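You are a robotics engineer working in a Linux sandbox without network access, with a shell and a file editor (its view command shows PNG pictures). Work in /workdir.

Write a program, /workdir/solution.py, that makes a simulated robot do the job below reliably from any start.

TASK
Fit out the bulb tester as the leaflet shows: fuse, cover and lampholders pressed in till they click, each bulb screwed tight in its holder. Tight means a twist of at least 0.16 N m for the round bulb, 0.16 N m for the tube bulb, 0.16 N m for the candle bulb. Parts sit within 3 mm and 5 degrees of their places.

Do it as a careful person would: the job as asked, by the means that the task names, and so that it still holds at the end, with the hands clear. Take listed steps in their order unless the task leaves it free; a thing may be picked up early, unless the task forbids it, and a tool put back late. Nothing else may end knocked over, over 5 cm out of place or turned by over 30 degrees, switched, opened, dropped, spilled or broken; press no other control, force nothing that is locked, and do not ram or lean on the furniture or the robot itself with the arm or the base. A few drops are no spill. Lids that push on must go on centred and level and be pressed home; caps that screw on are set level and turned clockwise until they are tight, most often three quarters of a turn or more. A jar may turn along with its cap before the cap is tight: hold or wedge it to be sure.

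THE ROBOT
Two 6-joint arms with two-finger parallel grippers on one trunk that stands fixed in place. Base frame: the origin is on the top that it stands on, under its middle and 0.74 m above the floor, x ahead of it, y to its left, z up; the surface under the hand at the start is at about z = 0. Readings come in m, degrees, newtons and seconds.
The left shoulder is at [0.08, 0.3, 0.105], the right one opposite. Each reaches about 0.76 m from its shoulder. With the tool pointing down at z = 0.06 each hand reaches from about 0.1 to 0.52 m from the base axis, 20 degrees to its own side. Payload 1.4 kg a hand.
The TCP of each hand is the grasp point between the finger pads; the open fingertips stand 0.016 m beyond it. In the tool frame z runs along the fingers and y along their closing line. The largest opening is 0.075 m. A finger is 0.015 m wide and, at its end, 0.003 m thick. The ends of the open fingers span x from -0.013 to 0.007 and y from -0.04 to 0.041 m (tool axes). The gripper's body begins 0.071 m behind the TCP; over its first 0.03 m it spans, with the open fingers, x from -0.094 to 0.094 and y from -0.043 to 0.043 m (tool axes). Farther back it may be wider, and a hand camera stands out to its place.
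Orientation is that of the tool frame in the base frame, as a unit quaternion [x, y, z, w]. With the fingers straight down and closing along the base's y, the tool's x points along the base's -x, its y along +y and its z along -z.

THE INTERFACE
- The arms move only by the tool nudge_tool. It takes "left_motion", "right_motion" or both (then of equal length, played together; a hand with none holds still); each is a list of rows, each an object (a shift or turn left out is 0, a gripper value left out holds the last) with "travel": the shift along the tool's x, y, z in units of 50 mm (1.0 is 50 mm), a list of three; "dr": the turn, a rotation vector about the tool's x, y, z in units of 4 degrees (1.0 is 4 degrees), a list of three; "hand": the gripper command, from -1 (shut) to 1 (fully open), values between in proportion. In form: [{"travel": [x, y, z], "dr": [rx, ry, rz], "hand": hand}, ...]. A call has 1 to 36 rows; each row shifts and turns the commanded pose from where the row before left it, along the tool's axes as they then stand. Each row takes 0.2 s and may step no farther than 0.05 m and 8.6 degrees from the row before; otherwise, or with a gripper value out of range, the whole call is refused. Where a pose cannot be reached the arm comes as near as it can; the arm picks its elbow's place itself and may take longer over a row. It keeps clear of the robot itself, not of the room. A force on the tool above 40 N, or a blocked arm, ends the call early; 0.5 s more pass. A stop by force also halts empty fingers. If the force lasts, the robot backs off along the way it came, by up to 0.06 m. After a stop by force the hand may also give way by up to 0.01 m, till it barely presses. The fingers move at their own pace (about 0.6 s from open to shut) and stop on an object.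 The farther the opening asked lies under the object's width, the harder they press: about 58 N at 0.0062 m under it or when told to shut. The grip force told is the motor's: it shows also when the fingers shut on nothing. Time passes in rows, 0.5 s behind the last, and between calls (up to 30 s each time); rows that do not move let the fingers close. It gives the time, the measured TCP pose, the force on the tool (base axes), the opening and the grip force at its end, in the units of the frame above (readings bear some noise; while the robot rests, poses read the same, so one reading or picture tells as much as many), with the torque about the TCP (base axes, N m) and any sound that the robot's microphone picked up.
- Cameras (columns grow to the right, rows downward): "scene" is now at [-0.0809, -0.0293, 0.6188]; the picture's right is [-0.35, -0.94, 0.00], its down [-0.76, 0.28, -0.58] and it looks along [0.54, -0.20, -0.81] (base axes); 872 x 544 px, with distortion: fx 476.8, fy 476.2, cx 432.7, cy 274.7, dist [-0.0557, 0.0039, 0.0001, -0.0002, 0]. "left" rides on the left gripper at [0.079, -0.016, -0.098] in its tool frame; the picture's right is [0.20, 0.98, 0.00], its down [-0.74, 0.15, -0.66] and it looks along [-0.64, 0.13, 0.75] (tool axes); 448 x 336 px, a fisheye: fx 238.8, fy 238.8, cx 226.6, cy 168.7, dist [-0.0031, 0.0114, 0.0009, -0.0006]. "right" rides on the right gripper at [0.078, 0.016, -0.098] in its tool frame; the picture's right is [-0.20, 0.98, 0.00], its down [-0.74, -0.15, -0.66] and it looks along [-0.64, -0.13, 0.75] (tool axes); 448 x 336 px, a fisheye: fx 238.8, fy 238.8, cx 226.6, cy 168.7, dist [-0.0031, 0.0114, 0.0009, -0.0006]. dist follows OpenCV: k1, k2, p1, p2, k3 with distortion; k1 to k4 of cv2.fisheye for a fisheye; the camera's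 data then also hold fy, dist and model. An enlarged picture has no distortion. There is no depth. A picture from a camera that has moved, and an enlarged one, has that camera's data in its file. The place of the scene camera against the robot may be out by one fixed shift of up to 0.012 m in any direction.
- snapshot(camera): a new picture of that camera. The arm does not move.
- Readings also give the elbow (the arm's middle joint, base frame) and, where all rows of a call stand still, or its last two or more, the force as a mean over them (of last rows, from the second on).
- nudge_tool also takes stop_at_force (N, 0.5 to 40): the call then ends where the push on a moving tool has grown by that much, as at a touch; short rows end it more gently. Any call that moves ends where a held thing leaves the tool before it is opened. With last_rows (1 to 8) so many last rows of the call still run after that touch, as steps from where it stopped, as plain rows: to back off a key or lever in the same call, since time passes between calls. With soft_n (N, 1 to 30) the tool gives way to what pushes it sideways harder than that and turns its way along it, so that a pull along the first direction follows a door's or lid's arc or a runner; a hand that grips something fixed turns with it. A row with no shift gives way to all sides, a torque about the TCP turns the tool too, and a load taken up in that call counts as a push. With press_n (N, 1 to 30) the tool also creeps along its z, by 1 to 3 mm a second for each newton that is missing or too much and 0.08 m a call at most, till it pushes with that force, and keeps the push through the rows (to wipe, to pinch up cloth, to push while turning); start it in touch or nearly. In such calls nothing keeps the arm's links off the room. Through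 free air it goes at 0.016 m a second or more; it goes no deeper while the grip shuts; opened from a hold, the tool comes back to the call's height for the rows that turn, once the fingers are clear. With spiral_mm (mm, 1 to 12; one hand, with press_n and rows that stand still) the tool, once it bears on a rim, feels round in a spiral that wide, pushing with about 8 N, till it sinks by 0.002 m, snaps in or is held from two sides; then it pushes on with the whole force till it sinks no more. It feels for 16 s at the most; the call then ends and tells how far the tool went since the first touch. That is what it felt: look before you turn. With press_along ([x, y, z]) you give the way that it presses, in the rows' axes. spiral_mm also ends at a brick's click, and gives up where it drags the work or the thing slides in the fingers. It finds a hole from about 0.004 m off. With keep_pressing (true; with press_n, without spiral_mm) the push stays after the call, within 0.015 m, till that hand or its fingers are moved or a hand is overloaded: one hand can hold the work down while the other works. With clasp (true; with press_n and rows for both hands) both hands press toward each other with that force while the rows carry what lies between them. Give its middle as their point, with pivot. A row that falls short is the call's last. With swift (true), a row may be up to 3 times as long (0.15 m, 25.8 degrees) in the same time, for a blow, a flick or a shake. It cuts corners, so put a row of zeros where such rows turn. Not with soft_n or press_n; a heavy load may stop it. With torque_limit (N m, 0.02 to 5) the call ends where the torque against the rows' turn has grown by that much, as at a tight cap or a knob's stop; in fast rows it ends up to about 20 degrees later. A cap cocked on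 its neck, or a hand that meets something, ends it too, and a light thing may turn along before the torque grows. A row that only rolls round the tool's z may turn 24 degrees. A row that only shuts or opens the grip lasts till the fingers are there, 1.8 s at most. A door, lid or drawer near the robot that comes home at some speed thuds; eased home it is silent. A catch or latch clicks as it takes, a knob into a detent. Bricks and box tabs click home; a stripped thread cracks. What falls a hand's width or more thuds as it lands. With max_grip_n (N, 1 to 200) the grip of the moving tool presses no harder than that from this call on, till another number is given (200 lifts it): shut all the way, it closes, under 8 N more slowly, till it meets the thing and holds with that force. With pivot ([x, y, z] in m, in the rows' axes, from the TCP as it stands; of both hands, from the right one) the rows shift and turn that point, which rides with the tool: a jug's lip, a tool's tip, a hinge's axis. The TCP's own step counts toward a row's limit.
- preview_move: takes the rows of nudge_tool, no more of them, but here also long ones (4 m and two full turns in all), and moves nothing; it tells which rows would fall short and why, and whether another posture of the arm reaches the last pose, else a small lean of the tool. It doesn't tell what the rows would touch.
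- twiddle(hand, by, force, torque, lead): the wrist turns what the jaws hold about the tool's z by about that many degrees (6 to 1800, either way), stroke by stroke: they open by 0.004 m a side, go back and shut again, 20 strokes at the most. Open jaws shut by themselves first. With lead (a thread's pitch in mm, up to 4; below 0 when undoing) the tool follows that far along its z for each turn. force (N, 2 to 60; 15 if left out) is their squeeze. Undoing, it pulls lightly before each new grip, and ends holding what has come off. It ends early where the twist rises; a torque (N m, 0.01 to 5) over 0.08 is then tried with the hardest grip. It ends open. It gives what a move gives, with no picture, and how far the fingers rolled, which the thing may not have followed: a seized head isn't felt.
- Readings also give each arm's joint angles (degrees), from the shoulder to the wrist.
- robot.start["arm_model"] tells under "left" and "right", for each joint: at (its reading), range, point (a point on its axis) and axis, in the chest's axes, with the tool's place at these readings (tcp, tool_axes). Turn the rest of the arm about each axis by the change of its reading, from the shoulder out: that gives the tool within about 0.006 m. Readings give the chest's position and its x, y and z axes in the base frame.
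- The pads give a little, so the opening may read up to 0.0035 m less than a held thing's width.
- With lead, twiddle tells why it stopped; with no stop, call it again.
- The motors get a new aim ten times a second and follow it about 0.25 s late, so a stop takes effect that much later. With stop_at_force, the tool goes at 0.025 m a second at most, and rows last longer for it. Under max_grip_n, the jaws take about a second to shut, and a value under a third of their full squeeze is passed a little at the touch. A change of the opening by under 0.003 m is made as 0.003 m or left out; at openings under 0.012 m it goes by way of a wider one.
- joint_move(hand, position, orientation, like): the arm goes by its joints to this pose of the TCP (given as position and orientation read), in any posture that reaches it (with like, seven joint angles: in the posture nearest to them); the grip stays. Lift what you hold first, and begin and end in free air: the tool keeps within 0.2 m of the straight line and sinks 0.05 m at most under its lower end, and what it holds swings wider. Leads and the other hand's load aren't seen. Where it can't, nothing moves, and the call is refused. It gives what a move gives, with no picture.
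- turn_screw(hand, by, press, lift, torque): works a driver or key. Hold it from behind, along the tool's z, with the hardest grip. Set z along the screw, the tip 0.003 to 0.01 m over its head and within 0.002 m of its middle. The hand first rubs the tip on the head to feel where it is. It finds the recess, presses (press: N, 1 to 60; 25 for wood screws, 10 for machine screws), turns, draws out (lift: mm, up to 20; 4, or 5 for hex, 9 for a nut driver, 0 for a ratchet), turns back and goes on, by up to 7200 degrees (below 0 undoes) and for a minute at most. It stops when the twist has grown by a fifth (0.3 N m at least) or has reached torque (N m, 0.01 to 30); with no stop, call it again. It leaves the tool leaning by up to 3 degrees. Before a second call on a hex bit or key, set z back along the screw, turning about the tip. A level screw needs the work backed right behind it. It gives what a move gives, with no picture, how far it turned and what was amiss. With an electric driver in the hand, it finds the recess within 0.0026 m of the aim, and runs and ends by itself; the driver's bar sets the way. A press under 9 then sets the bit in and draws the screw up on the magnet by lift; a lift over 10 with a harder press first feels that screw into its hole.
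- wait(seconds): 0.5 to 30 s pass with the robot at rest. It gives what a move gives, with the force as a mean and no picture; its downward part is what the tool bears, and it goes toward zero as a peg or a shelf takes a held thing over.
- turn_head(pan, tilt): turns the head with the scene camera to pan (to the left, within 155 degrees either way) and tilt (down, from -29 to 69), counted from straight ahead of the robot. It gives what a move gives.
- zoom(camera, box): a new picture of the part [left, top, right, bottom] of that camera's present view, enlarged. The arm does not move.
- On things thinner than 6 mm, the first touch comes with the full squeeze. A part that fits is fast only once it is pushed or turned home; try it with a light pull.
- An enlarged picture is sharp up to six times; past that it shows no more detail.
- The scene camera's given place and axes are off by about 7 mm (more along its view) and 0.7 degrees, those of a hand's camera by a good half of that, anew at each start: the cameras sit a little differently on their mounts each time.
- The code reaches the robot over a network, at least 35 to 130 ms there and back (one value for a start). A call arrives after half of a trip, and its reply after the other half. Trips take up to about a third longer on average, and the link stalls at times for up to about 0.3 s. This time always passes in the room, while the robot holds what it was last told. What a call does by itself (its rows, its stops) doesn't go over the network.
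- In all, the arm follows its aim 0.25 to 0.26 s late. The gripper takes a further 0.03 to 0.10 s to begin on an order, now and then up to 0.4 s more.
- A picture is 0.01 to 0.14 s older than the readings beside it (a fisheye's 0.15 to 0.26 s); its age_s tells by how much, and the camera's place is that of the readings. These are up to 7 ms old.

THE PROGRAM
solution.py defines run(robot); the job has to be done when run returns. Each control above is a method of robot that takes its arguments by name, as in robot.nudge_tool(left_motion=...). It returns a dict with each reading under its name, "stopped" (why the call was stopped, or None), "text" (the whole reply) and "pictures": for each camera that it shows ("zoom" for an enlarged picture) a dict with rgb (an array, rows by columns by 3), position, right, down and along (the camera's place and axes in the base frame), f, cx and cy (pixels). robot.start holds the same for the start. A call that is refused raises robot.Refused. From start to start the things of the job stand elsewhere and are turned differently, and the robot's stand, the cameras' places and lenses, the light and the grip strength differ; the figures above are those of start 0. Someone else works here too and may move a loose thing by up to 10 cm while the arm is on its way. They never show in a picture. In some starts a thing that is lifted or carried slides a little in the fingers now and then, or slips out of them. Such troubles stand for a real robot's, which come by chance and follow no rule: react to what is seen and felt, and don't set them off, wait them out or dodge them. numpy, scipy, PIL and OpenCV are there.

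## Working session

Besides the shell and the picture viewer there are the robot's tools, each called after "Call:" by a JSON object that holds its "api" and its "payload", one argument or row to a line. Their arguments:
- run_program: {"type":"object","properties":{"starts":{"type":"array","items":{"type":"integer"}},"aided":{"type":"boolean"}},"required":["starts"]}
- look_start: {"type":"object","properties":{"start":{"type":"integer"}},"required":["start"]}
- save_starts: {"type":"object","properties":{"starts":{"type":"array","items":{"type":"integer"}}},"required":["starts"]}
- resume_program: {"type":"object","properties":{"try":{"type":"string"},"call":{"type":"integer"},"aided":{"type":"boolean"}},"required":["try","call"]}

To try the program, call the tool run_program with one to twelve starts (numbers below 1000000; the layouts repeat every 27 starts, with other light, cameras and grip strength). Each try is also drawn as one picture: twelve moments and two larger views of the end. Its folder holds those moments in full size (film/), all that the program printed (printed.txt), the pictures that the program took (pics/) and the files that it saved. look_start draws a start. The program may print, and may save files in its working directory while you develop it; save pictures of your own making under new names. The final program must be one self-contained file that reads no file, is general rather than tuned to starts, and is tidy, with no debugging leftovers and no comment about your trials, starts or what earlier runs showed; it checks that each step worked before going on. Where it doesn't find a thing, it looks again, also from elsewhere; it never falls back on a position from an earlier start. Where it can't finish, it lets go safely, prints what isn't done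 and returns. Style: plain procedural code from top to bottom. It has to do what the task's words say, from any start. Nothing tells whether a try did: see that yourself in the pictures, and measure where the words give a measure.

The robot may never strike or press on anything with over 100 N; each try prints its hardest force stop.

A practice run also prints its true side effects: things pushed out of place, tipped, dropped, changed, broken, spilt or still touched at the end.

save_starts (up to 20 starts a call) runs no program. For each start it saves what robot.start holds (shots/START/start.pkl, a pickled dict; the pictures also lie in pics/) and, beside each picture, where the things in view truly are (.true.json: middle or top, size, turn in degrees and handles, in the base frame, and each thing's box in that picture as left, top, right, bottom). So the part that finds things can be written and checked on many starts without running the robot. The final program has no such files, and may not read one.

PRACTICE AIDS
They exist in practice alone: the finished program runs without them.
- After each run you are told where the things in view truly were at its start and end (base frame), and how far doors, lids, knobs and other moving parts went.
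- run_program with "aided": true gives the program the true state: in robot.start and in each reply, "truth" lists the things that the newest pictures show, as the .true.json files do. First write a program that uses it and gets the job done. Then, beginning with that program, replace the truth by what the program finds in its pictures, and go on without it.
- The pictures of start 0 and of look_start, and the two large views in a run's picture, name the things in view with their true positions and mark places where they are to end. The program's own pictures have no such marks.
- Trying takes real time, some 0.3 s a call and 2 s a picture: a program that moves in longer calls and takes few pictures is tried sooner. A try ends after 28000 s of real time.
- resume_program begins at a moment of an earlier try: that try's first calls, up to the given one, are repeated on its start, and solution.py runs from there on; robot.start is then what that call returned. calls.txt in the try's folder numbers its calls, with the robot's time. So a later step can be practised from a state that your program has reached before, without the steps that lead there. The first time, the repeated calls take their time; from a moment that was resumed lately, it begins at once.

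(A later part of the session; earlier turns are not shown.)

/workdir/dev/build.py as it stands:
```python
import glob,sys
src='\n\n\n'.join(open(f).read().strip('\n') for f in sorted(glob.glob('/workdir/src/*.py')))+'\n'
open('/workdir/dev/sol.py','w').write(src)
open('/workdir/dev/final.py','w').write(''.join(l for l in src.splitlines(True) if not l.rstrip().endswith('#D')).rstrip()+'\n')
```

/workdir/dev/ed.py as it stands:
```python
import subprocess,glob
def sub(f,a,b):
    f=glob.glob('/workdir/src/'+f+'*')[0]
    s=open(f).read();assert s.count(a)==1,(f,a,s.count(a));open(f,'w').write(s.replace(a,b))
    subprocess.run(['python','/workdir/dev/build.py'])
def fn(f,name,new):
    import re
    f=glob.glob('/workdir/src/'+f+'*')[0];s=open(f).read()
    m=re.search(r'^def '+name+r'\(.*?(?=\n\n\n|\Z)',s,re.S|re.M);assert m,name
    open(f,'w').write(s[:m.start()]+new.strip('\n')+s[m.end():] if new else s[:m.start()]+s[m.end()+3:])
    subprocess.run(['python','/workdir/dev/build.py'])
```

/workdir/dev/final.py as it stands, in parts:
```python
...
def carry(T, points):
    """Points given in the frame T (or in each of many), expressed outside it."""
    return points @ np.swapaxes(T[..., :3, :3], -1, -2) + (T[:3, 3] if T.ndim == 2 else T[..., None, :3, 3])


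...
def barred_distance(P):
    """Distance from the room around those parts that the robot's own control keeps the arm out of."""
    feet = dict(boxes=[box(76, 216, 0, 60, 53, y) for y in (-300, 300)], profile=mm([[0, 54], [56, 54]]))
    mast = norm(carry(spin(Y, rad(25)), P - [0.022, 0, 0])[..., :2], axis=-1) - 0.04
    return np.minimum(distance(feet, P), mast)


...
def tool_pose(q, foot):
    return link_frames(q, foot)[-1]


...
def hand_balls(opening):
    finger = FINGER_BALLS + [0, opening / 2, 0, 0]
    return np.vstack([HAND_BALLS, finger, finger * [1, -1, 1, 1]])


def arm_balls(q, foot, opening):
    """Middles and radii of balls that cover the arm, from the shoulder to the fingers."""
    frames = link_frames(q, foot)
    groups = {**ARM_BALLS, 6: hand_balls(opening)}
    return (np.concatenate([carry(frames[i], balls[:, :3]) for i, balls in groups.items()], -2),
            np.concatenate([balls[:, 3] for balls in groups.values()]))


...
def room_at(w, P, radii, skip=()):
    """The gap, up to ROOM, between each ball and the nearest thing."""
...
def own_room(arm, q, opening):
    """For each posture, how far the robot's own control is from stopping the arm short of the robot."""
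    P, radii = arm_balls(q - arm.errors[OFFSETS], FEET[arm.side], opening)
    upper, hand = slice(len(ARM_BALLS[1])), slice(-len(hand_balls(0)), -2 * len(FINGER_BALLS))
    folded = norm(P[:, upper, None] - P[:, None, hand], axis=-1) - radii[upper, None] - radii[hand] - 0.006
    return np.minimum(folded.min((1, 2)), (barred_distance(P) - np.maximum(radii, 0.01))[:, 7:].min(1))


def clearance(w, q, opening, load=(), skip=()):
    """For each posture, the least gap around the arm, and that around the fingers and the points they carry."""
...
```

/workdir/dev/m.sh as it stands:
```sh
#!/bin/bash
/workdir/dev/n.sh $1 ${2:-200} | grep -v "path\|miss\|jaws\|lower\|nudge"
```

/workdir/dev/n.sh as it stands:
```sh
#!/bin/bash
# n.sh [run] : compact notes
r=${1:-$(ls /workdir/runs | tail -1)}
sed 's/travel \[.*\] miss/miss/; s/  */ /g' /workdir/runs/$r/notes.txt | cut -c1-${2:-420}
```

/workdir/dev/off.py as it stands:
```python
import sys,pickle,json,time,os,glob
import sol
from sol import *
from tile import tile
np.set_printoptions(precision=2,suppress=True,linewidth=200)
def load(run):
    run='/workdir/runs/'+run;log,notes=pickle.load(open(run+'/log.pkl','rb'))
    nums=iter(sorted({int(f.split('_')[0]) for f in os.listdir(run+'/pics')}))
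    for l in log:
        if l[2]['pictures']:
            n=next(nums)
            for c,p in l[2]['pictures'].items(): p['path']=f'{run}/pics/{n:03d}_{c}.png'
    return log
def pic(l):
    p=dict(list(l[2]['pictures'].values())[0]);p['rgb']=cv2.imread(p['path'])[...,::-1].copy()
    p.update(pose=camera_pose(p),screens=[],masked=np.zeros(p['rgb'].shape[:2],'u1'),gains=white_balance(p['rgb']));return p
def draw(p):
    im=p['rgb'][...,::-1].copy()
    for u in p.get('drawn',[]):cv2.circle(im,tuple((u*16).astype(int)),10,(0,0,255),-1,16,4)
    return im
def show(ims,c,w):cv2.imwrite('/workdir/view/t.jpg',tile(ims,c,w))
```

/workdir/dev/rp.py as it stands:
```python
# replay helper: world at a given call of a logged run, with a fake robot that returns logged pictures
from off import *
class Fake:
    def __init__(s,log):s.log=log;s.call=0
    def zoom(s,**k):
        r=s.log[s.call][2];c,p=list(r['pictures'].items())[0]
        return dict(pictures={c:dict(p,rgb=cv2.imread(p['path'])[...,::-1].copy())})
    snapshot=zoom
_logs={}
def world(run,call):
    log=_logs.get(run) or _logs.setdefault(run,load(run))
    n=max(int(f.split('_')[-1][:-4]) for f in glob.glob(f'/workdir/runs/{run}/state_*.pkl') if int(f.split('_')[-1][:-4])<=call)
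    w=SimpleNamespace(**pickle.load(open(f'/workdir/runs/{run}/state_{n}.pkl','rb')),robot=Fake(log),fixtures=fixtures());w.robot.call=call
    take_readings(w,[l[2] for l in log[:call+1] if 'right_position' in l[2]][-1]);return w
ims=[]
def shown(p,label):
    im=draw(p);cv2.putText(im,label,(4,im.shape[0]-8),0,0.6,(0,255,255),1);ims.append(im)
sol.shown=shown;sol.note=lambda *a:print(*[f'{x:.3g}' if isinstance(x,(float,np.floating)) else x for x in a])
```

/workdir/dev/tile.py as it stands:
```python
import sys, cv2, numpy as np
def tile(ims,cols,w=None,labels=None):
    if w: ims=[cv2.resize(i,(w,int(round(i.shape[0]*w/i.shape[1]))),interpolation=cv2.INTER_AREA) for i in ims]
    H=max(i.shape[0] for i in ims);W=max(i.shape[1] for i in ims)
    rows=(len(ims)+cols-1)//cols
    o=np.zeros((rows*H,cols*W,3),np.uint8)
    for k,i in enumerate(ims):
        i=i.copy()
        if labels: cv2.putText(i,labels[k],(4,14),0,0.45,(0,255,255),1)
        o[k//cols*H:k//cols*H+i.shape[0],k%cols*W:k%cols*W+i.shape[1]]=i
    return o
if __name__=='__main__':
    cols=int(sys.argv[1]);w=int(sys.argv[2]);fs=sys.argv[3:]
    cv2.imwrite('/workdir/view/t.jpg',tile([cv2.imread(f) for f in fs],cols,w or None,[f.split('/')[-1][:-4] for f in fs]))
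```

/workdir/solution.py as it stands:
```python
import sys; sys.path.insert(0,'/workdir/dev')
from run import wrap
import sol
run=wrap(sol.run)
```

```bash
cd /workdir; cp dev/final.py dev/versions/final_035.py; cp dev/final.py solution.py; cd dev; for r in ../runs/035_*; do echo -n "$(basename $r): "; grep -c "MISSING" $r/notes.txt | tr '\n' ' '; grep -h "WIGGLED\|NOT SEEN\|CRASH\|RANGED" $r/notes.txt | sed 's/  */ /g' | tr '\n' ';' | cut -c1-260; echo; done; grep -h "\] trim" ../runs/035_*/notes.txt | sed 's/  */ /g' | awk '$5<0.76 || $6<45'; ./m.sh 035_start130 150 | grep -B7 -A1 "hand's way" | grep -v "FREE\|vs truth"
```

```text
035_start109: 0 [407 757s r991] WIGGLED [ 1.93 1.57 10.04];

035_start111: 0 
035_start113: 1 [269 471s r736] WIGGLED [ 0.46 -0.04 6.62];[517 975s r1214] WIGGLED [1.14 0.18 7.41];

035_start114: 0 [372 655s r890] WIGGLED [1.14 0.26 7.27];

035_start117: 0 [232 388s r638] RANGED brown lampholder 1.75 0.849 0.993;

035_start120: 1 
035_start122: 0 
035_start123: 0 
035_start127: 0 [376 656s r953] WIGGLED [ 1.34 -1.15 6.88];

035_start128: 0 
035_start130: 0 [278 432s r690] WIGGLED [-0.1 -0.78 3.54];

035_start134: 0 [391 688s r973] WIGGLED [0.11 0.22 7.7 ];

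[507 960s r1197] trim 0.687 92 [-2.48 0.51 -1.03] [ 0.01 -0.05 -0.02]
[268 443s r693] trim 0.694 102 [-0.75 -0.38 -0.86] [-0.03 0.55 0.42]
[327 535s r787] trim 0.66 64 [ 6.43 2.87 -0.64] [-0.01 0.11 0.37]
[469 861s r1099] trim 0.754 126 [-1.48 -1.11 -1.28] [-0.05 -0.03 -0.03]
[226 370s r617] trim 0.752 112 [-0.7 -0.19 -0.4 ] [-0.67 0.63 0.49]
[266 416s r666] trim 0.668 123 [ 0.19 0.31 -0.14] [-0.03 0.01 -0.03]
[154 261s r528] inspect scene fuse cover 0.235 0.235 1 93 34.2 False
[157 266s r533] overview -25 0.921 815
[157 266s r534] awkward fuse cover 2.24 [1.1] 34.3 at [-7.67 0.08 24.74] y up 0.0367
[157 266s r534] plan fuse cover stop 31 cost 3.55 0.971 0.169 tilts [6.78 6.78] [1. 1.]
[163 280s r546] inspect hand fuse cover 0.912 0.912 1 96 37.2 False
[163 280s r546] hand sees fuse cover [-0.31 -0.52 -0.06] [-0.22 0.14 0.1 ]
[179 299s r559] SETBACK fit_part something is in the hand's way
[182 304s r562] SAVED 182
[182 304s r563] awkward fuse cover 3.9 [0.83] 34.2 at [-7.89 0.04 24.33] y up 0.0177
[182 304s r564] plan fuse cover stop 9 cost 5.58 2.92 0.211 tilts [4.98 4.69] [1. 1.]
[187 310s r570] inspect hand fuse cover 0.91 0.91 1 96 34.8 False
[187 310s r570] hand sees fuse cover [-0.13 0.36 0.63] [0.37 0.6 0.27]
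[198 324s r580] SETBACK fit_part something is in the hand's way
[201 329s r583] SAVED 201
[201 329s r584] awkward fuse cover 5.3 [0.53] 34.1 at [-5.84 -0. 25.19] y up 0.0145
[201 329s r585] plan fuse cover stop 35 cost 7.05 4.48 0.0937 tilts [4.23 4.24] [1. 1.]
[206 335s r592] inspect hand fuse cover 0.91 0.91 1 96 33.8 False
[206 335s r592] hand sees fuse cover [ 0.36 0.41 -0.6 ] [ 0.02 -0.35 -0.17]
[221 350s r602] SETBACK fit_part something is in the hand's way
[224 355s r605] SAVED 224
```

```bash
cd /workdir/dev; grep -l "^\[327 535s r787\] trim" ../runs/035_*/notes.txt; ./n.sh 035_start130 260 | awk -F'[[ ]' '$2>=164 && $2<=179' | tail -9; ./m.sh 035_start130 150 | awk -F'[[ ]' '$2>=224 && $2<=250' | head -5; OMP_NUM_THREADS=1 python - <<'E'
from off import *
log=load('035_start130');last=None
for i in list(range(170,180))+[197,198,220,221]:
    r=log[i][2];k=[(t['centre'],t['tilt'],t['yaw']) for t in r.get('truth') or [] if t['name']=='fuse cover']
    print(i,r.get('right_position'),r.get('right_force'),k)
print(log[179][2]['text'][:300])
r=[f for f in glob.glob('/workdir/runs/035_*/fit/327_*trim*')]
show([cv2.imread(list(log[i][2]['pictures'].values())[0]['path']) for i in (154,162,163) if log[i][2]['pictures']]+[cv2.imread(f) for f in r],4,400)
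E
```

```text
../runs/035_start117/notes.txt
[176 296s r557] nudge {} F [2.8 0.5 1.2] M [ 0.11 -0.01 0.02] open 46.5 0 ["right hand out of reach, approached as far as the arm can: row 2 (row 2: the arm would meet the robot's body; short by 0.008 m and 0.0 degrees)", 'the right forearm leant on something,
[176 296s r557] miss [ -1.5 -4.06 -12.09] [-0.6 0.08 0.37]
[177 297s r558] nudge {} F [1.6 0.5 1.1] M [ 0.13 0.02 -0.01] open 46.5 0 ["right hand out of reach, approached as far as the arm can: row 2 (row 2: the arm would meet the robot's body; short by 0.008 m and 0.0 degrees)", 'the right forearm leant on something,
[177 297s r558] miss [ -1.5 -4.06 -12.09] [-0.6 0.08 0.37]
[178 298s r558] nudge {} F [ 2.7 -0.2 1. ] M [ 0.14 0.02 -0.01] open 46.5 0 ["right hand out of reach, approached as far as the arm can: row 1 (row 1: the arm would meet the robot's body; short by 0.003 m and 0.0 degrees)", 'the right forearm leant on somethin
[178 298s r558] miss [ -1.5 -4.06 -12.09] [-0.6 0.08 0.37]
[179 299s r559] nudge {} F [2.3 0. 1.2] M [0.18 0.01 0.02] open 46.5 0.1 ["right hand out of reach, approached as far as the arm can: row 2 (row 2: the arm would meet the robot's body; short by 0.009 m and 0.0 degrees)", 'the right forearm leant on something, 
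[179 299s r559] miss [ -1.5 -4.06 -12.09] [-0.6 0.08 0.37]
[179 299s r559] SETBACK fit_part something is in the hand's way
[224 355s r605] SAVED 224
[224 355s r606] awkward fuse cover 7.37 [6.36] 40 at [-23.81 2.58 20.25] y up 0.0655
[224 355s r606] plan fuse cover stop 25 cost 3.28 0.722 0.148 tilts [16.92 16.89] [-1. -1.]
[229 361s r614] inspect hand fuse cover 0.894 0.894 1 96 36.5 False
[229 361s r614] hand sees fuse cover [0.08 0.94 0.59] [-0.68 -0.36 -0.45]
170 [0.0329, -0.1482, 0.0507] [1.5, 0.5, 0.9] [([0.014, -0.153, 0.014], 0, 90.0)]
171 [0.0329, -0.1482, 0.0507] [2.8, -0.7, 2.4] [([0.014, -0.153, 0.014], 0, 90.0)]
172 [0.0329, -0.1482, 0.0507] [1.8, -0.1, 1.1] [([0.014, -0.153, 0.014], 0, 90.0)]
173 [0.0329, -0.1482, 0.0507] [2.2, 0.6, 0.1] [([0.014, -0.153, 0.014], 0, 90.0)]
174 [0.0329, -0.1482, 0.0507] [1.5, -0.3, 0.8] [([0.014, -0.153, 0.014], 0, 90.0)]
175 [0.0329, -0.1482, 0.0507] [1.7, -0.7, 0.5] [([0.014, -0.153, 0.014], 0, 90.0)]
176 [0.0329, -0.1482, 0.0507] [2.8, 0.5, 1.2] [([0.014, -0.153, 0.014], 0, 90.0)]
177 [0.0329, -0.1482, 0.0507] [1.6, 0.5, 1.1] [([0.014, -0.153, 0.014], 0, 90.0)]
178 [0.0329, -0.1482, 0.0507] [2.7, -0.2, 1.0] [([0.014, -0.153, 0.014], 0, 90.0)]
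179 [0.0329, -0.1482, 0.0507] [2.3, 0.0, 1.2] [([0.014, -0.153, 0.014], 0, 90.0)]
197 [0.0329, -0.1465, 0.0533] [2.8, -0.3, 3.1] [([0.014, -0.153, 0.014], 0, 90.0)]
198 [0.0329, -0.1465, 0.0533] [1.3, -0.3, 1.9] [([0.014, -0.153, 0.014], 0, 90.0)]
220 [0.033, -0.1483, 0.0645] [2.7, -0.6, 2.5] [([0.014, -0.153, 0.014], 0, 90.0)]
221 [0.033, -0.1483, 0.0645] [2.9, -1.0, 1.9] [([0.014, -0.153, 0.014], 0, 90.0)]
time_s: 299.0
left_position: [0.359, 0.3009, 0.6331]
left_orientation: [-0.001, 0.466, 0.003, 0.885]
left_force: [-1.2, 0.4, 0.2]
left_wrist_torque: [-0.03, 0.05, 0.02]
left_gripper_width: 0.0749
left_finger_force: 0.1
left_joint angles: [-0.1, -24.9, 0.0, 80.2, 0.2, 90.2, -0.2]
left_elbow: [-0.0311
```

View /workdir/view/t.jpg

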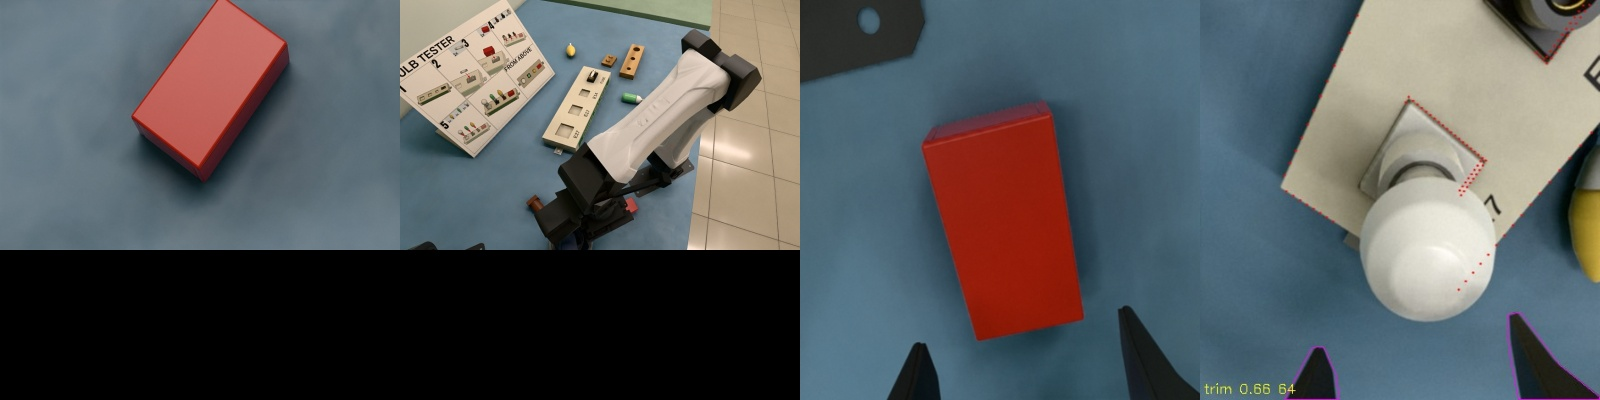

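```bash
cd /workdir/dev; OMP_NUM_THREADS=1 python - <<'E'
from rp import *
import collections
for run in sorted(os.listdir('/workdir/runs')):
    if run<'028' or not os.path.exists(f'/workdir/runs/{run}/log.pkl'):continue
    log=pickle.load(open(f'/workdir/runs/{run}/log.pkl','rb'))[0]
    hits=[i for i,l in enumerate(log) if 'leant' in l[2]['text']];meet=[i for i,l in enumerate(log) if "would meet" in l[2]['text']]
    if hits or meet:print(run,'leant',hits,'meet',len(meet))
run='035_start130';log=load(run)
for i in (164,165,166,167,168,176,197,220):
    r=log[i][2];w=world(run,i);q=w.arm.q[None]
    P,rd=arm_balls(q-w.arm.errors[OFFSETS],FEET['right'],w.arm.opening);b=(barred_distance(P)-np.maximum(rd,.01))[0];k=b[7:].argmin()+7
    Pt,_=arm_balls(q,FEET['right'],w.arm.opening);bt=(barred_distance(Pt)-np.maximum(rd,.01))[0];kt=bt[7:].argmin()+7
    print(i,np.degrees(w.arm.read).round(),'own %.1f'%(own_room(w.arm,q,w.arm.opening)[0]*1000),k,(P[0,k]*1000).round(),'%.1f'%(b[k]*1000),'true',kt,'%.1f'%(bt[kt]*1000),[t[:230] for t in r['text'].splitlines() if 'leant' in t or i<168 and 'meet' in t])
print(np.degrees(w.arm.errors[OFFSETS]))
E
```

```text
029_start0 leant [] meet 3
030_start25 leant [] meet 8
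033_start63 leant [] meet 2
035_start130 leant [165, 166, 167, 168, 169, 170, 171, 172, 173, 174, 175, 176, 177, 178, 179, 180, 181, 182, 184, 185, 188, 190, 191, 192, 193, 194, 195, 196, 197, 198, 199, 200, 201, 207, 208, 209, 210, 211, 212, 213, 214, 215, 216, 217, 218, 219, 220, 221, 222, 223, 224] meet 27
164 [ 97.  -6. 127.  68.  -2.   4.] own 8.8 30 [ -5. -58. 122.] 8.8 true 30 -0.5 []
165 [ 97.  -6. 129.  64.  -3.   4.] own 4.6 30 [ -5. -55. 113.] 4.6 true 30 -4.6 ['the right forearm leant on something, up to 5 N']
166 [ 96.  -6. 130.  63.  -2.   4.] own 5.3 30 [ -3. -56. 110.] 5.3 true 30 -3.9 ['the right forearm leant on something, up to 6 N']
167 [ 97.  -6. 130.  64.  -2.   4.] own 7.0 30 [ -3. -57. 111.] 7.0 true 30 -2.2 ['the right forearm leant on something, up to 9 N']
168 [ 97.  -6. 130.  64.  -2.   4.] own 7.0 30 [ -3. -57. 111.] 7.0 true 30 -2.2 ['the right forearm leant on something, up to 5 N']
176 [ 97.  -6. 130.  64.  -2.   4.] own 7.2 30 [ -3. -57. 111.] 7.2 true 30 -2.1 ['the right forearm leant on something, up to 7 N']
197 [ 97.  -9. 131.  63.  -2.   4.] own 5.5 30 [ -5. -60. 118.] 10.0 true 30 0.9 ['the right forearm leant on something, up to 7 N']
220 [ 98. -10. 129.  66.  -1.   5.] own 8.9 30 [ -5. -61. 129.] 13.3 true 30 4.3 ['the right forearm leant on something, up to 9 N']
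[-0.03  0.5  -0.24 -2.44 -1.53  2.31]
```

```bash
cd /workdir/dev; python - <<'E'
from ed import *
fn('d','own_room','''def own_room(arm, q, opening):
    """For each posture, how far the arm is from itself and from the rest of the robot."""
    P, radii = arm_balls(q, FEET[arm.side], opening)
    upper, hand = slice(len(ARM_BALLS[1])), slice(-len(hand_balls(0)), -2 * len(FINGER_BALLS))
    folded = norm(P[:, upper, None] - P[:, None, hand], axis=-1) - radii[upper, None] - radii[hand] - 0.006
    return np.minimum(folded.min((1, 2)), (barred_distance(P) - np.maximum(radii, 0.01))[:, 7:].min(1))
''')
fn('d','clearance','''def clearance(w, q, opening, load=(), skip=()):
    """For each posture, the least gap around the arm, and that around the fingers and the points they carry.

    The arm has to clear the robot both as its control reads it and, by a margin, as it truly stands.
    """
    P, radii = arm_balls(q, w.arm.foot, opening)
    body = radii >= 0.01
    body[:7] = False
    truly = (barred_distance(carry(FEET[w.arm.side] @ inv(w.arm.foot), P[:, body])) - radii[body]).min(1) - 0.008
    as_read = own_room(w.arm, q - w.arm.errors[OFFSETS], opening)
    P, radii = P[:, 3:], radii[3:]
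    if len(load):
        P, radii = np.hstack([P, carry(tool_pose(q, w.arm.foot), load)]), np.r_[radii, np.zeros(len(load))]
    room = np.minimum(room_at(w, P, radii, skip), P[..., Z] - radii)
    return np.c_[np.minimum(room[:, radii >= 0.01].min(1), 2 * np.minimum(truly, as_read)),
                 room[:, radii < 0.01].min(1)]
''')
E
grep -n "own_room" ../src/*.py
```

```text
../src/d_motion.py:154:def own_room(arm, q, opening):
../src/d_motion.py:171:    as_read = own_room(w.arm, q - w.arm.errors[OFFSETS], opening)
../src/g_handling.py:209:        free = joint_room(arm, arm.q + bends) > 0 and own_room(arm, arm.q[None] + bends, arm.opening)[0] > 0
```

```bash
cd /workdir; ls src dev dev/versions; wc -l src/*.py
```

```text
dev:
__pycache__
a.py
body.pkl
build.py
colstats.pkl
dq.npy
drops.py
ed.py
exp.py
f1.py
f2.py
final.py
fitted.pkl
full.py
g1.py
g10.py
g2.pkl
g2.py
g3.pkl
g3.py
g4.py
g5.py
g6.py
g7.py
g8.py
g9.py
hand.pkl
kin.py
m.sh
moves.pkl
n.sh
off.py
p1.py
p1_brow.pkl
p1_cand.pkl
p1_cart.pkl
p1_roun.pkl
p1_tube.pkl
pv.py
r.sh
rec.py
rp.py
run.py
sc10.npy
sheet.py
sol.py
t1.py
t10.py
t11.py
t12.py
t13.py
t14.py
t15.py
t16.py
t17.py
t18.py
t19.py
t2.py
t20.py
t21.py
t3.py
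t4.py
t5.py
t6.py
t7.py
t8.py
t9.py
tg.npy
tg2.npy
tile.py
versions
vis.py
worlds.pkl

dev/versions:
final_031.py
final_035.py

src:
a_geometry.py
b_vision.py
c_arm.py
d_motion.py
e_looking.py
f_grips.py
g_handling.py
h_main.py
  300 src/a_geometry.py
  262 src/b_vision.py
  134 src/c_arm.py
  247 src/d_motion.py
  350 src/e_looking.py
  182 src/f_grips.py
  355 src/g_handling.py
   97 src/h_main.py
 1927 total
```

```bash
cd /workdir; cat src/d_motion.py; cat dev/ed.py
```

```text
# ---------------------------------------------------------------- moving

ROOM = 0.05


class Setback(Exception):
    """A step did not go as planned."""


def new_world(robot):
    """All that the program knows: the arms, the cameras and where the things are."""
    start = robot.start
    arms = [SimpleNamespace(side=side, errors=0 * LIKELY_ERRORS, sightings=[], trim=np.eye(4),
                            aim=posture_for(read_pose(start, side), FEET[side]),
                            told_mount=inv(read_pose(start, side)) @ camera_pose(start["pictures"][side]))
            for side in ("right", "left")]
    w = SimpleNamespace(robot=robot, arm=arms[0], idle=arms[1], things={}, fixtures=fixtures(), held=None, grip=None,
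                        done=[], tried=[], heard="", views=dict(start["pictures"]), head_fix=np.eye(4),
                        gains={camera: white_balance(shot["rgb"]) for camera, shot in start["pictures"].items()})
    take_readings(w, start)
    return w


def take_readings(w, reply):
    w.reply = reply
    w.heard += str(reply.get("heard") or "")
    for arm in (w.arm, w.idle):
        arm.read = posture_for(read_pose(reply, arm.side), FEET[arm.side])
        arm.opening = reply[arm.side + "_gripper_width"]
        arm.foot = true_foot(arm, arm.errors)
        arm.q = true_posture(arm.errors, arm.read)
        arm.tool = tool_pose(arm.q, arm.foot)


def set_trim(w, trim):
    """Sets a correction of the arm's pose that holds only near its present posture."""
    w.arm.trim = trim
    take_readings(w, w.reply)


def change_arms(w):
    w.arm, w.idle = w.idle, w.arm


def nudge(w, aims, **options):
    """Gives the joints these aims, one a row."""
    arm = w.arm
    for first in range(0, len(aims), 36):
        ladder = np.vstack([arm.aim, aims[first:first + 36]])
        poses = tool_pose(ladder, FEET[arm.side])
        rows = [{"travel": (step[:3] / 0.05).tolist(), "dr": (step[3:] / rad(4)).tolist()}
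                for step in gap(np.eye(4), inv(poses[:-1]) @ poses[1:]).round(8)]
        take_readings(w, w.robot.nudge_tool(**{arm.side + "_motion": rows}, **options))
        short = re.search(r"out of reach.*?rows? (\d+)", w.reply["text"])
        arm.aim = ladder[int(short[1]) - 1 if short else -1]
        if options or w.reply["stopped"] or "heard" in w.reply["text"] or "reach" in w.reply["text"]: note("  nudge", options, "F", np.array(w.reply["right_force"]), "M", np.array(w.reply["right_wrist_torque"]), "open", w.arm.opening * 1000, w.reply["right_finger_force"], [t for t in w.reply["text"].splitlines() if not t.startswith(("left_", "right_", "time", "chest", "head", "right joints"))])  #D
        if w.reply["stopped"] or short and norm(w.reply[arm.side + "_force"]) < 5:
            arm.aim = arm.read
        if w.reply["stopped"] or short:
            break
    if w.held and (arm.opening < 0.004 or "left the tool" in w.reply["text"]):
        lost, w.held = w.held, None
        raise Setback("the %s slipped out of the fingers" % lost)


def aims_along(arm, postures, speed, rest):
    """Aims that lead through closely spaced true postures, easing in and out, and then rest for some rows."""
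    q = motor_posture(arm.errors, np.vstack([arm.q, postures])) + arm.aim - arm.read
    q[:, ELBOW] = np.maximum(q[:, ELBOW], STRETCHED - rad(4))
    poses = tool_pose(q, FEET[arm.side])
    steps = gap(poses[:-1], poses[1:])
    way = np.r_[0, np.cumsum(np.maximum(norm(steps[:, :3], axis=1), 0.3 * norm(steps[:, 3:], axis=1)))]
    count = int(way[-1] / (0.2 * speed)) + (3 if way[-1] > 0.008 else 1)
    paces = np.minimum(np.minimum(np.arange(count) + 0.5, count - 0.5 - np.arange(count)), 2)
    marks = np.r_[np.cumsum(paces) / paces.sum(), np.ones(rest)] * way[-1]
    return np.stack([np.interp(marks, way, joint) for joint in q.T], 1)


def line_to(arm, T):
    """The postures on the straight way to a true tool pose. The elbow always stays a little bent."""
    postures = posture_for(nudged(arm.tool, np.linspace(0, gap(arm.tool, T), 20)), arm.foot)
    postures += np.outer(np.maximum(STRETCHED - postures[:, ELBOW], 0), [0, -0.5, 1, -0.5, 0, 0])
    if norm(gap(tool_pose(postures[-1], arm.foot), T)[:3]) > 0.004:
        raise Setback("out of reach")
    return postures


def travel(w, postures, speed=0.18, rest=2):
    nudge(w, aims_along(w.arm, postures, speed, rest))
    miss = gap(w.arm.tool, tool_pose(postures[-1], w.arm.foot)); note("travel", np.degrees(w.arm.q), "miss", miss[:3] * 1000, np.degrees(miss[3:]))  #D
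    if w.reply["stopped"]:
        raise Setback("the arm was stopped: " + w.reply["stopped"])


def slide(w, T, rest=1):
    travel(w, line_to(w.arm, T), 0.08, rest)


def strain_of(arm):
    """How far the tool's aim lies from where the tool is."""
    return gap(*tool_pose(np.array([arm.read, arm.aim]), arm.foot))[:3]


def settle(w, T, within):
    """Brings the soft arm to a pose by correcting what is left of the way, less strictly each time."""
    for allowed in within * np.array([1, 1, 1.15, 1.3, 1.5, 1.8, 2.2, 2.6]):
        miss = gap(w.arm.tool, T)
        if norm(miss[:3] * [1, 1, 0.5]) < allowed and norm(miss[3:]) < 12 * allowed:
            return
        if norm(strain_of(w.arm)) > 0.025:
            break
        slide(w, T, rest=2)
    if norm(gap(w.arm.tool, T)[:3]) > 0.003 + within:
        raise Setback("something is in the hand's way")


def relax(w):
    """Takes all strain off the joints."""
    nudge(w, np.linspace(w.arm.aim, w.arm.read, int(np.abs(w.arm.aim - w.arm.read).sum() / rad(5)) + 3))


def set_jaws(w, opening, **options):
    rows = [{"hand": float(np.clip(opening / 0.0375 - 1, -1, 1))}] + [{"travel": [0, 0, 0]}] * 2
    take_readings(w, w.robot.nudge_tool(**{w.arm.side + "_motion": rows}, **options))
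    if w.reply["stopped"]:
        w.arm.aim = w.arm.read
    if options: note("  jaws", w.arm.opening * 1000, w.reply["right_finger_force"], w.reply["stopped"])  #D


def surroundings(w, skip=()):
    """Models and poses of all that is known to stand on the bench."""
    stand = w.arm.foot @ inv(FEET[w.arm.side])
    return ([(model, stand @ T) for model, T in w.fixtures]
            + [(MODELS[name], T) for name, T in w.things.items() if name not in skip])


def room_at(w, P, radii, skip=()):
    """The gap, up to ROOM, between each ball and the nearest thing."""
    room = np.full(P.shape[:-1], ROOM)
    radii = radii + 0 * room
    for model, T in surroundings(w, skip):
        away = P - carry(T, model["middle"])
        near = np.einsum("...i,...i", away, away) < (model["reach"] + radii + ROOM) ** 2
        if near.any():
            room[near] = np.minimum(room[near], distance(model, carry(inv(T), P[near])) - radii[near]
                                    - model.get("margin", 0))
    others, sizes = arm_balls(w.idle.q, w.idle.foot, w.idle.opening)
    near = ((P > others.min(0) - 0.12) & (P < others.max(0) + 0.12)).all(-1)
    others, sizes = others[sizes > 0.01], sizes[sizes > 0.01] + 0.02
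    room[near] = np.minimum(room[near], (cdist(P[near], others) - sizes).min(1) - radii[near])
    return room


def own_room(arm, q, opening):
    """For each posture, how far the arm is from itself and from the rest of the robot."""
    P, radii = arm_balls(q, FEET[arm.side], opening)
    upper, hand = slice(len(ARM_BALLS[1])), slice(-len(hand_balls(0)), -2 * len(FINGER_BALLS))
    folded = norm(P[:, upper, None] - P[:, None, hand], axis=-1) - radii[upper, None] - radii[hand] - 0.006
    return np.minimum(folded.min((1, 2)), (barred_distance(P) - np.maximum(radii, 0.01))[:, 7:].min(1))


def clearance(w, q, opening, load=(), skip=()):
    """For each posture, the least gap around the arm, and that around the fingers and the points they carry.

    The arm has to clear the robot both as its control reads it and, by a margin, as it truly stands.
    """
    P, radii = arm_balls(q, w.arm.foot, opening)
    body = radii >= 0.01
    body[:7] = False
    truly = (barred_distance(carry(FEET[w.arm.side] @ inv(w.arm.foot), P[:, body])) - radii[body]).min(1) - 0.008
    as_read = own_room(w.arm, q - w.arm.errors[OFFSETS], opening)
    P, radii = P[:, 3:], radii[3:]
    if len(load):
        P, radii = np.hstack([P, carry(tool_pose(q, w.arm.foot), load)]), np.r_[radii, np.zeros(len(load))]
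    room = np.minimum(room_at(w, P, radii, skip), P[..., Z] - radii)
    return np.c_[np.minimum(room[:, radii >= 0.01].min(1), 2 * np.minimum(truly, as_read)),
                 room[:, radii < 0.01].min(1)]


def joint_room(arm, q):
    """How far each posture is from the nearest end of a joint's range."""
    q = q - arm.errors[OFFSETS]
    return np.minimum(q - LOWEST, HIGHEST - q).min(-1)


def room_along(w, ways):
    """The least gap around the arm and what it holds, for an array of postures."""
    load = carry(inv(w.grip), MODELS[w.held]["skin"][:40]) if w.held else ()
    return clearance(w, ways.reshape(-1, 6), w.arm.opening, load).min(1).reshape(ways.shape[:-1])


def within_range(arm, q):
    return np.clip(q, *(arm.errors[OFFSETS] + [LOWEST + rad(3), HIGHEST - rad(3)]))


def way_out(w, q, wanted):
    """A posture near q to which the room grows fastest."""
    best = q
    if room_along(w, q) < wanted:
        for size in (1, 0.5, 0.25):
            steps = unit(best - q) + size * rng.normal(size=(40, 6)) * [1, 1, 1, 1, 0.5, 0.5]
            lengths = norm(gap(tool_pose(q, w.arm.foot), tool_pose(q + 0.01 * steps, w.arm.foot))[:, :3], axis=1)
            steps /= np.maximum(lengths / 0.01 / 0.05, norm(steps, axis=1) / 0.3)[:, None]
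            options = np.vstack([best, within_range(w.arm, q + steps)])
            best = options[np.exp(-room_along(w, np.linspace(q, options, 7)[1:]) / 0.01).sum(0).argmin()]
    return best


def find_path(w, goal):
    """A way in joint space: out into the open, across on a line that is bent till it is well clear, and in again."""
    arm, wanted = w.arm, ROOM * (0.7 if w.arm.sightings else 1)
    corners = np.linspace(way_out(w, arm.q, wanted), way_out(w, goal, wanted), 5)
    count = 9 + int(15 * np.abs(corners[-1] - corners[0])[:5].max())
    blend = np.array([np.interp(np.linspace(0, 4, count), range(5), row) for row in np.eye(5)]).T
    for size in np.tile(np.geomspace(0.4, 0.08, 3), 8):
        room = room_along(w, blend @ corners)
        if room.min() >= min(0.7 * wanted, room[0], room[-1]):
            break
        bends = rng.normal(size=(30, 1, 6)) * rng.uniform(size=(30, 1, 6)) * rng.integers(2, size=(30, 3, 1)) * size
        bends[0] = 0
        options = np.tile(corners, (30, 1, 1))
        options[:, 1:4] = within_range(arm, corners[1:4] + bends)
        tight = np.maximum(1 - room_along(w, blend @ options) / wanted, 0) ** 2
        length = norm(np.diff(options, axis=1) * [1, 1, 1, 0.6, 0.6, 0.3], axis=(1, 2))
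        corners = options[(length + 5 * tight.mean(1) + 5 * tight.max(1)).argmin()]
    corners = np.vstack([arm.q, corners, goal])
    way = np.vstack([np.linspace(a, b, 25) for a, b in zip(corners, corners[1:])])
    room = room_along(w, way)
    note("path", (room[::12] * 1000).round(), room.min() * 1000)  #D
    if room.min() < min(room[0], room[-1], 0.008) - 0.003:
        raise Setback("no free way")
    return way


def go(w, goal, rest=1):
    """Moves through free air to a posture."""
    arm = w.arm
    if joint_room(arm, goal) < -rad(1):
        raise Setback("out of reach")
    for _ in range(3):
        travel(w, find_path(w, goal), rest=rest)
        if norm(gap(arm.tool, tool_pose(goal, arm.foot)) / spread(20, 20, 4, 4)) < 1:
            arm.aim = arm.read + (arm.aim - arm.read) * 0.012 / max(norm(strain_of(arm)), 0.012)
            return
    raise Setback("the arm did not arrive")


import subprocess,glob
def sub(f,a,b):
    f=glob.glob('/workdir/src/'+f+'*')[0]
    s=open(f).read();assert s.count(a)==1,(f,a,s.count(a));open(f,'w').write(s.replace(a,b))
    subprocess.run(['python','/workdir/dev/build.py'])
def fn(f,name,new):
    import re
    f=glob.glob('/workdir/src/'+f+'*')[0];s=open(f).read()
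    m=re.search(r'^def '+name+r'\(.*?(?=\n\n\n|\Z)',s,re.S|re.M);assert m,name
    open(f,'w').write(s[:m.start()]+new.strip('\n')+s[m.end():] if new else s[:m.start()]+s[m.end()+3:])
    subprocess.run(['python','/workdir/dev/build.py'])
```

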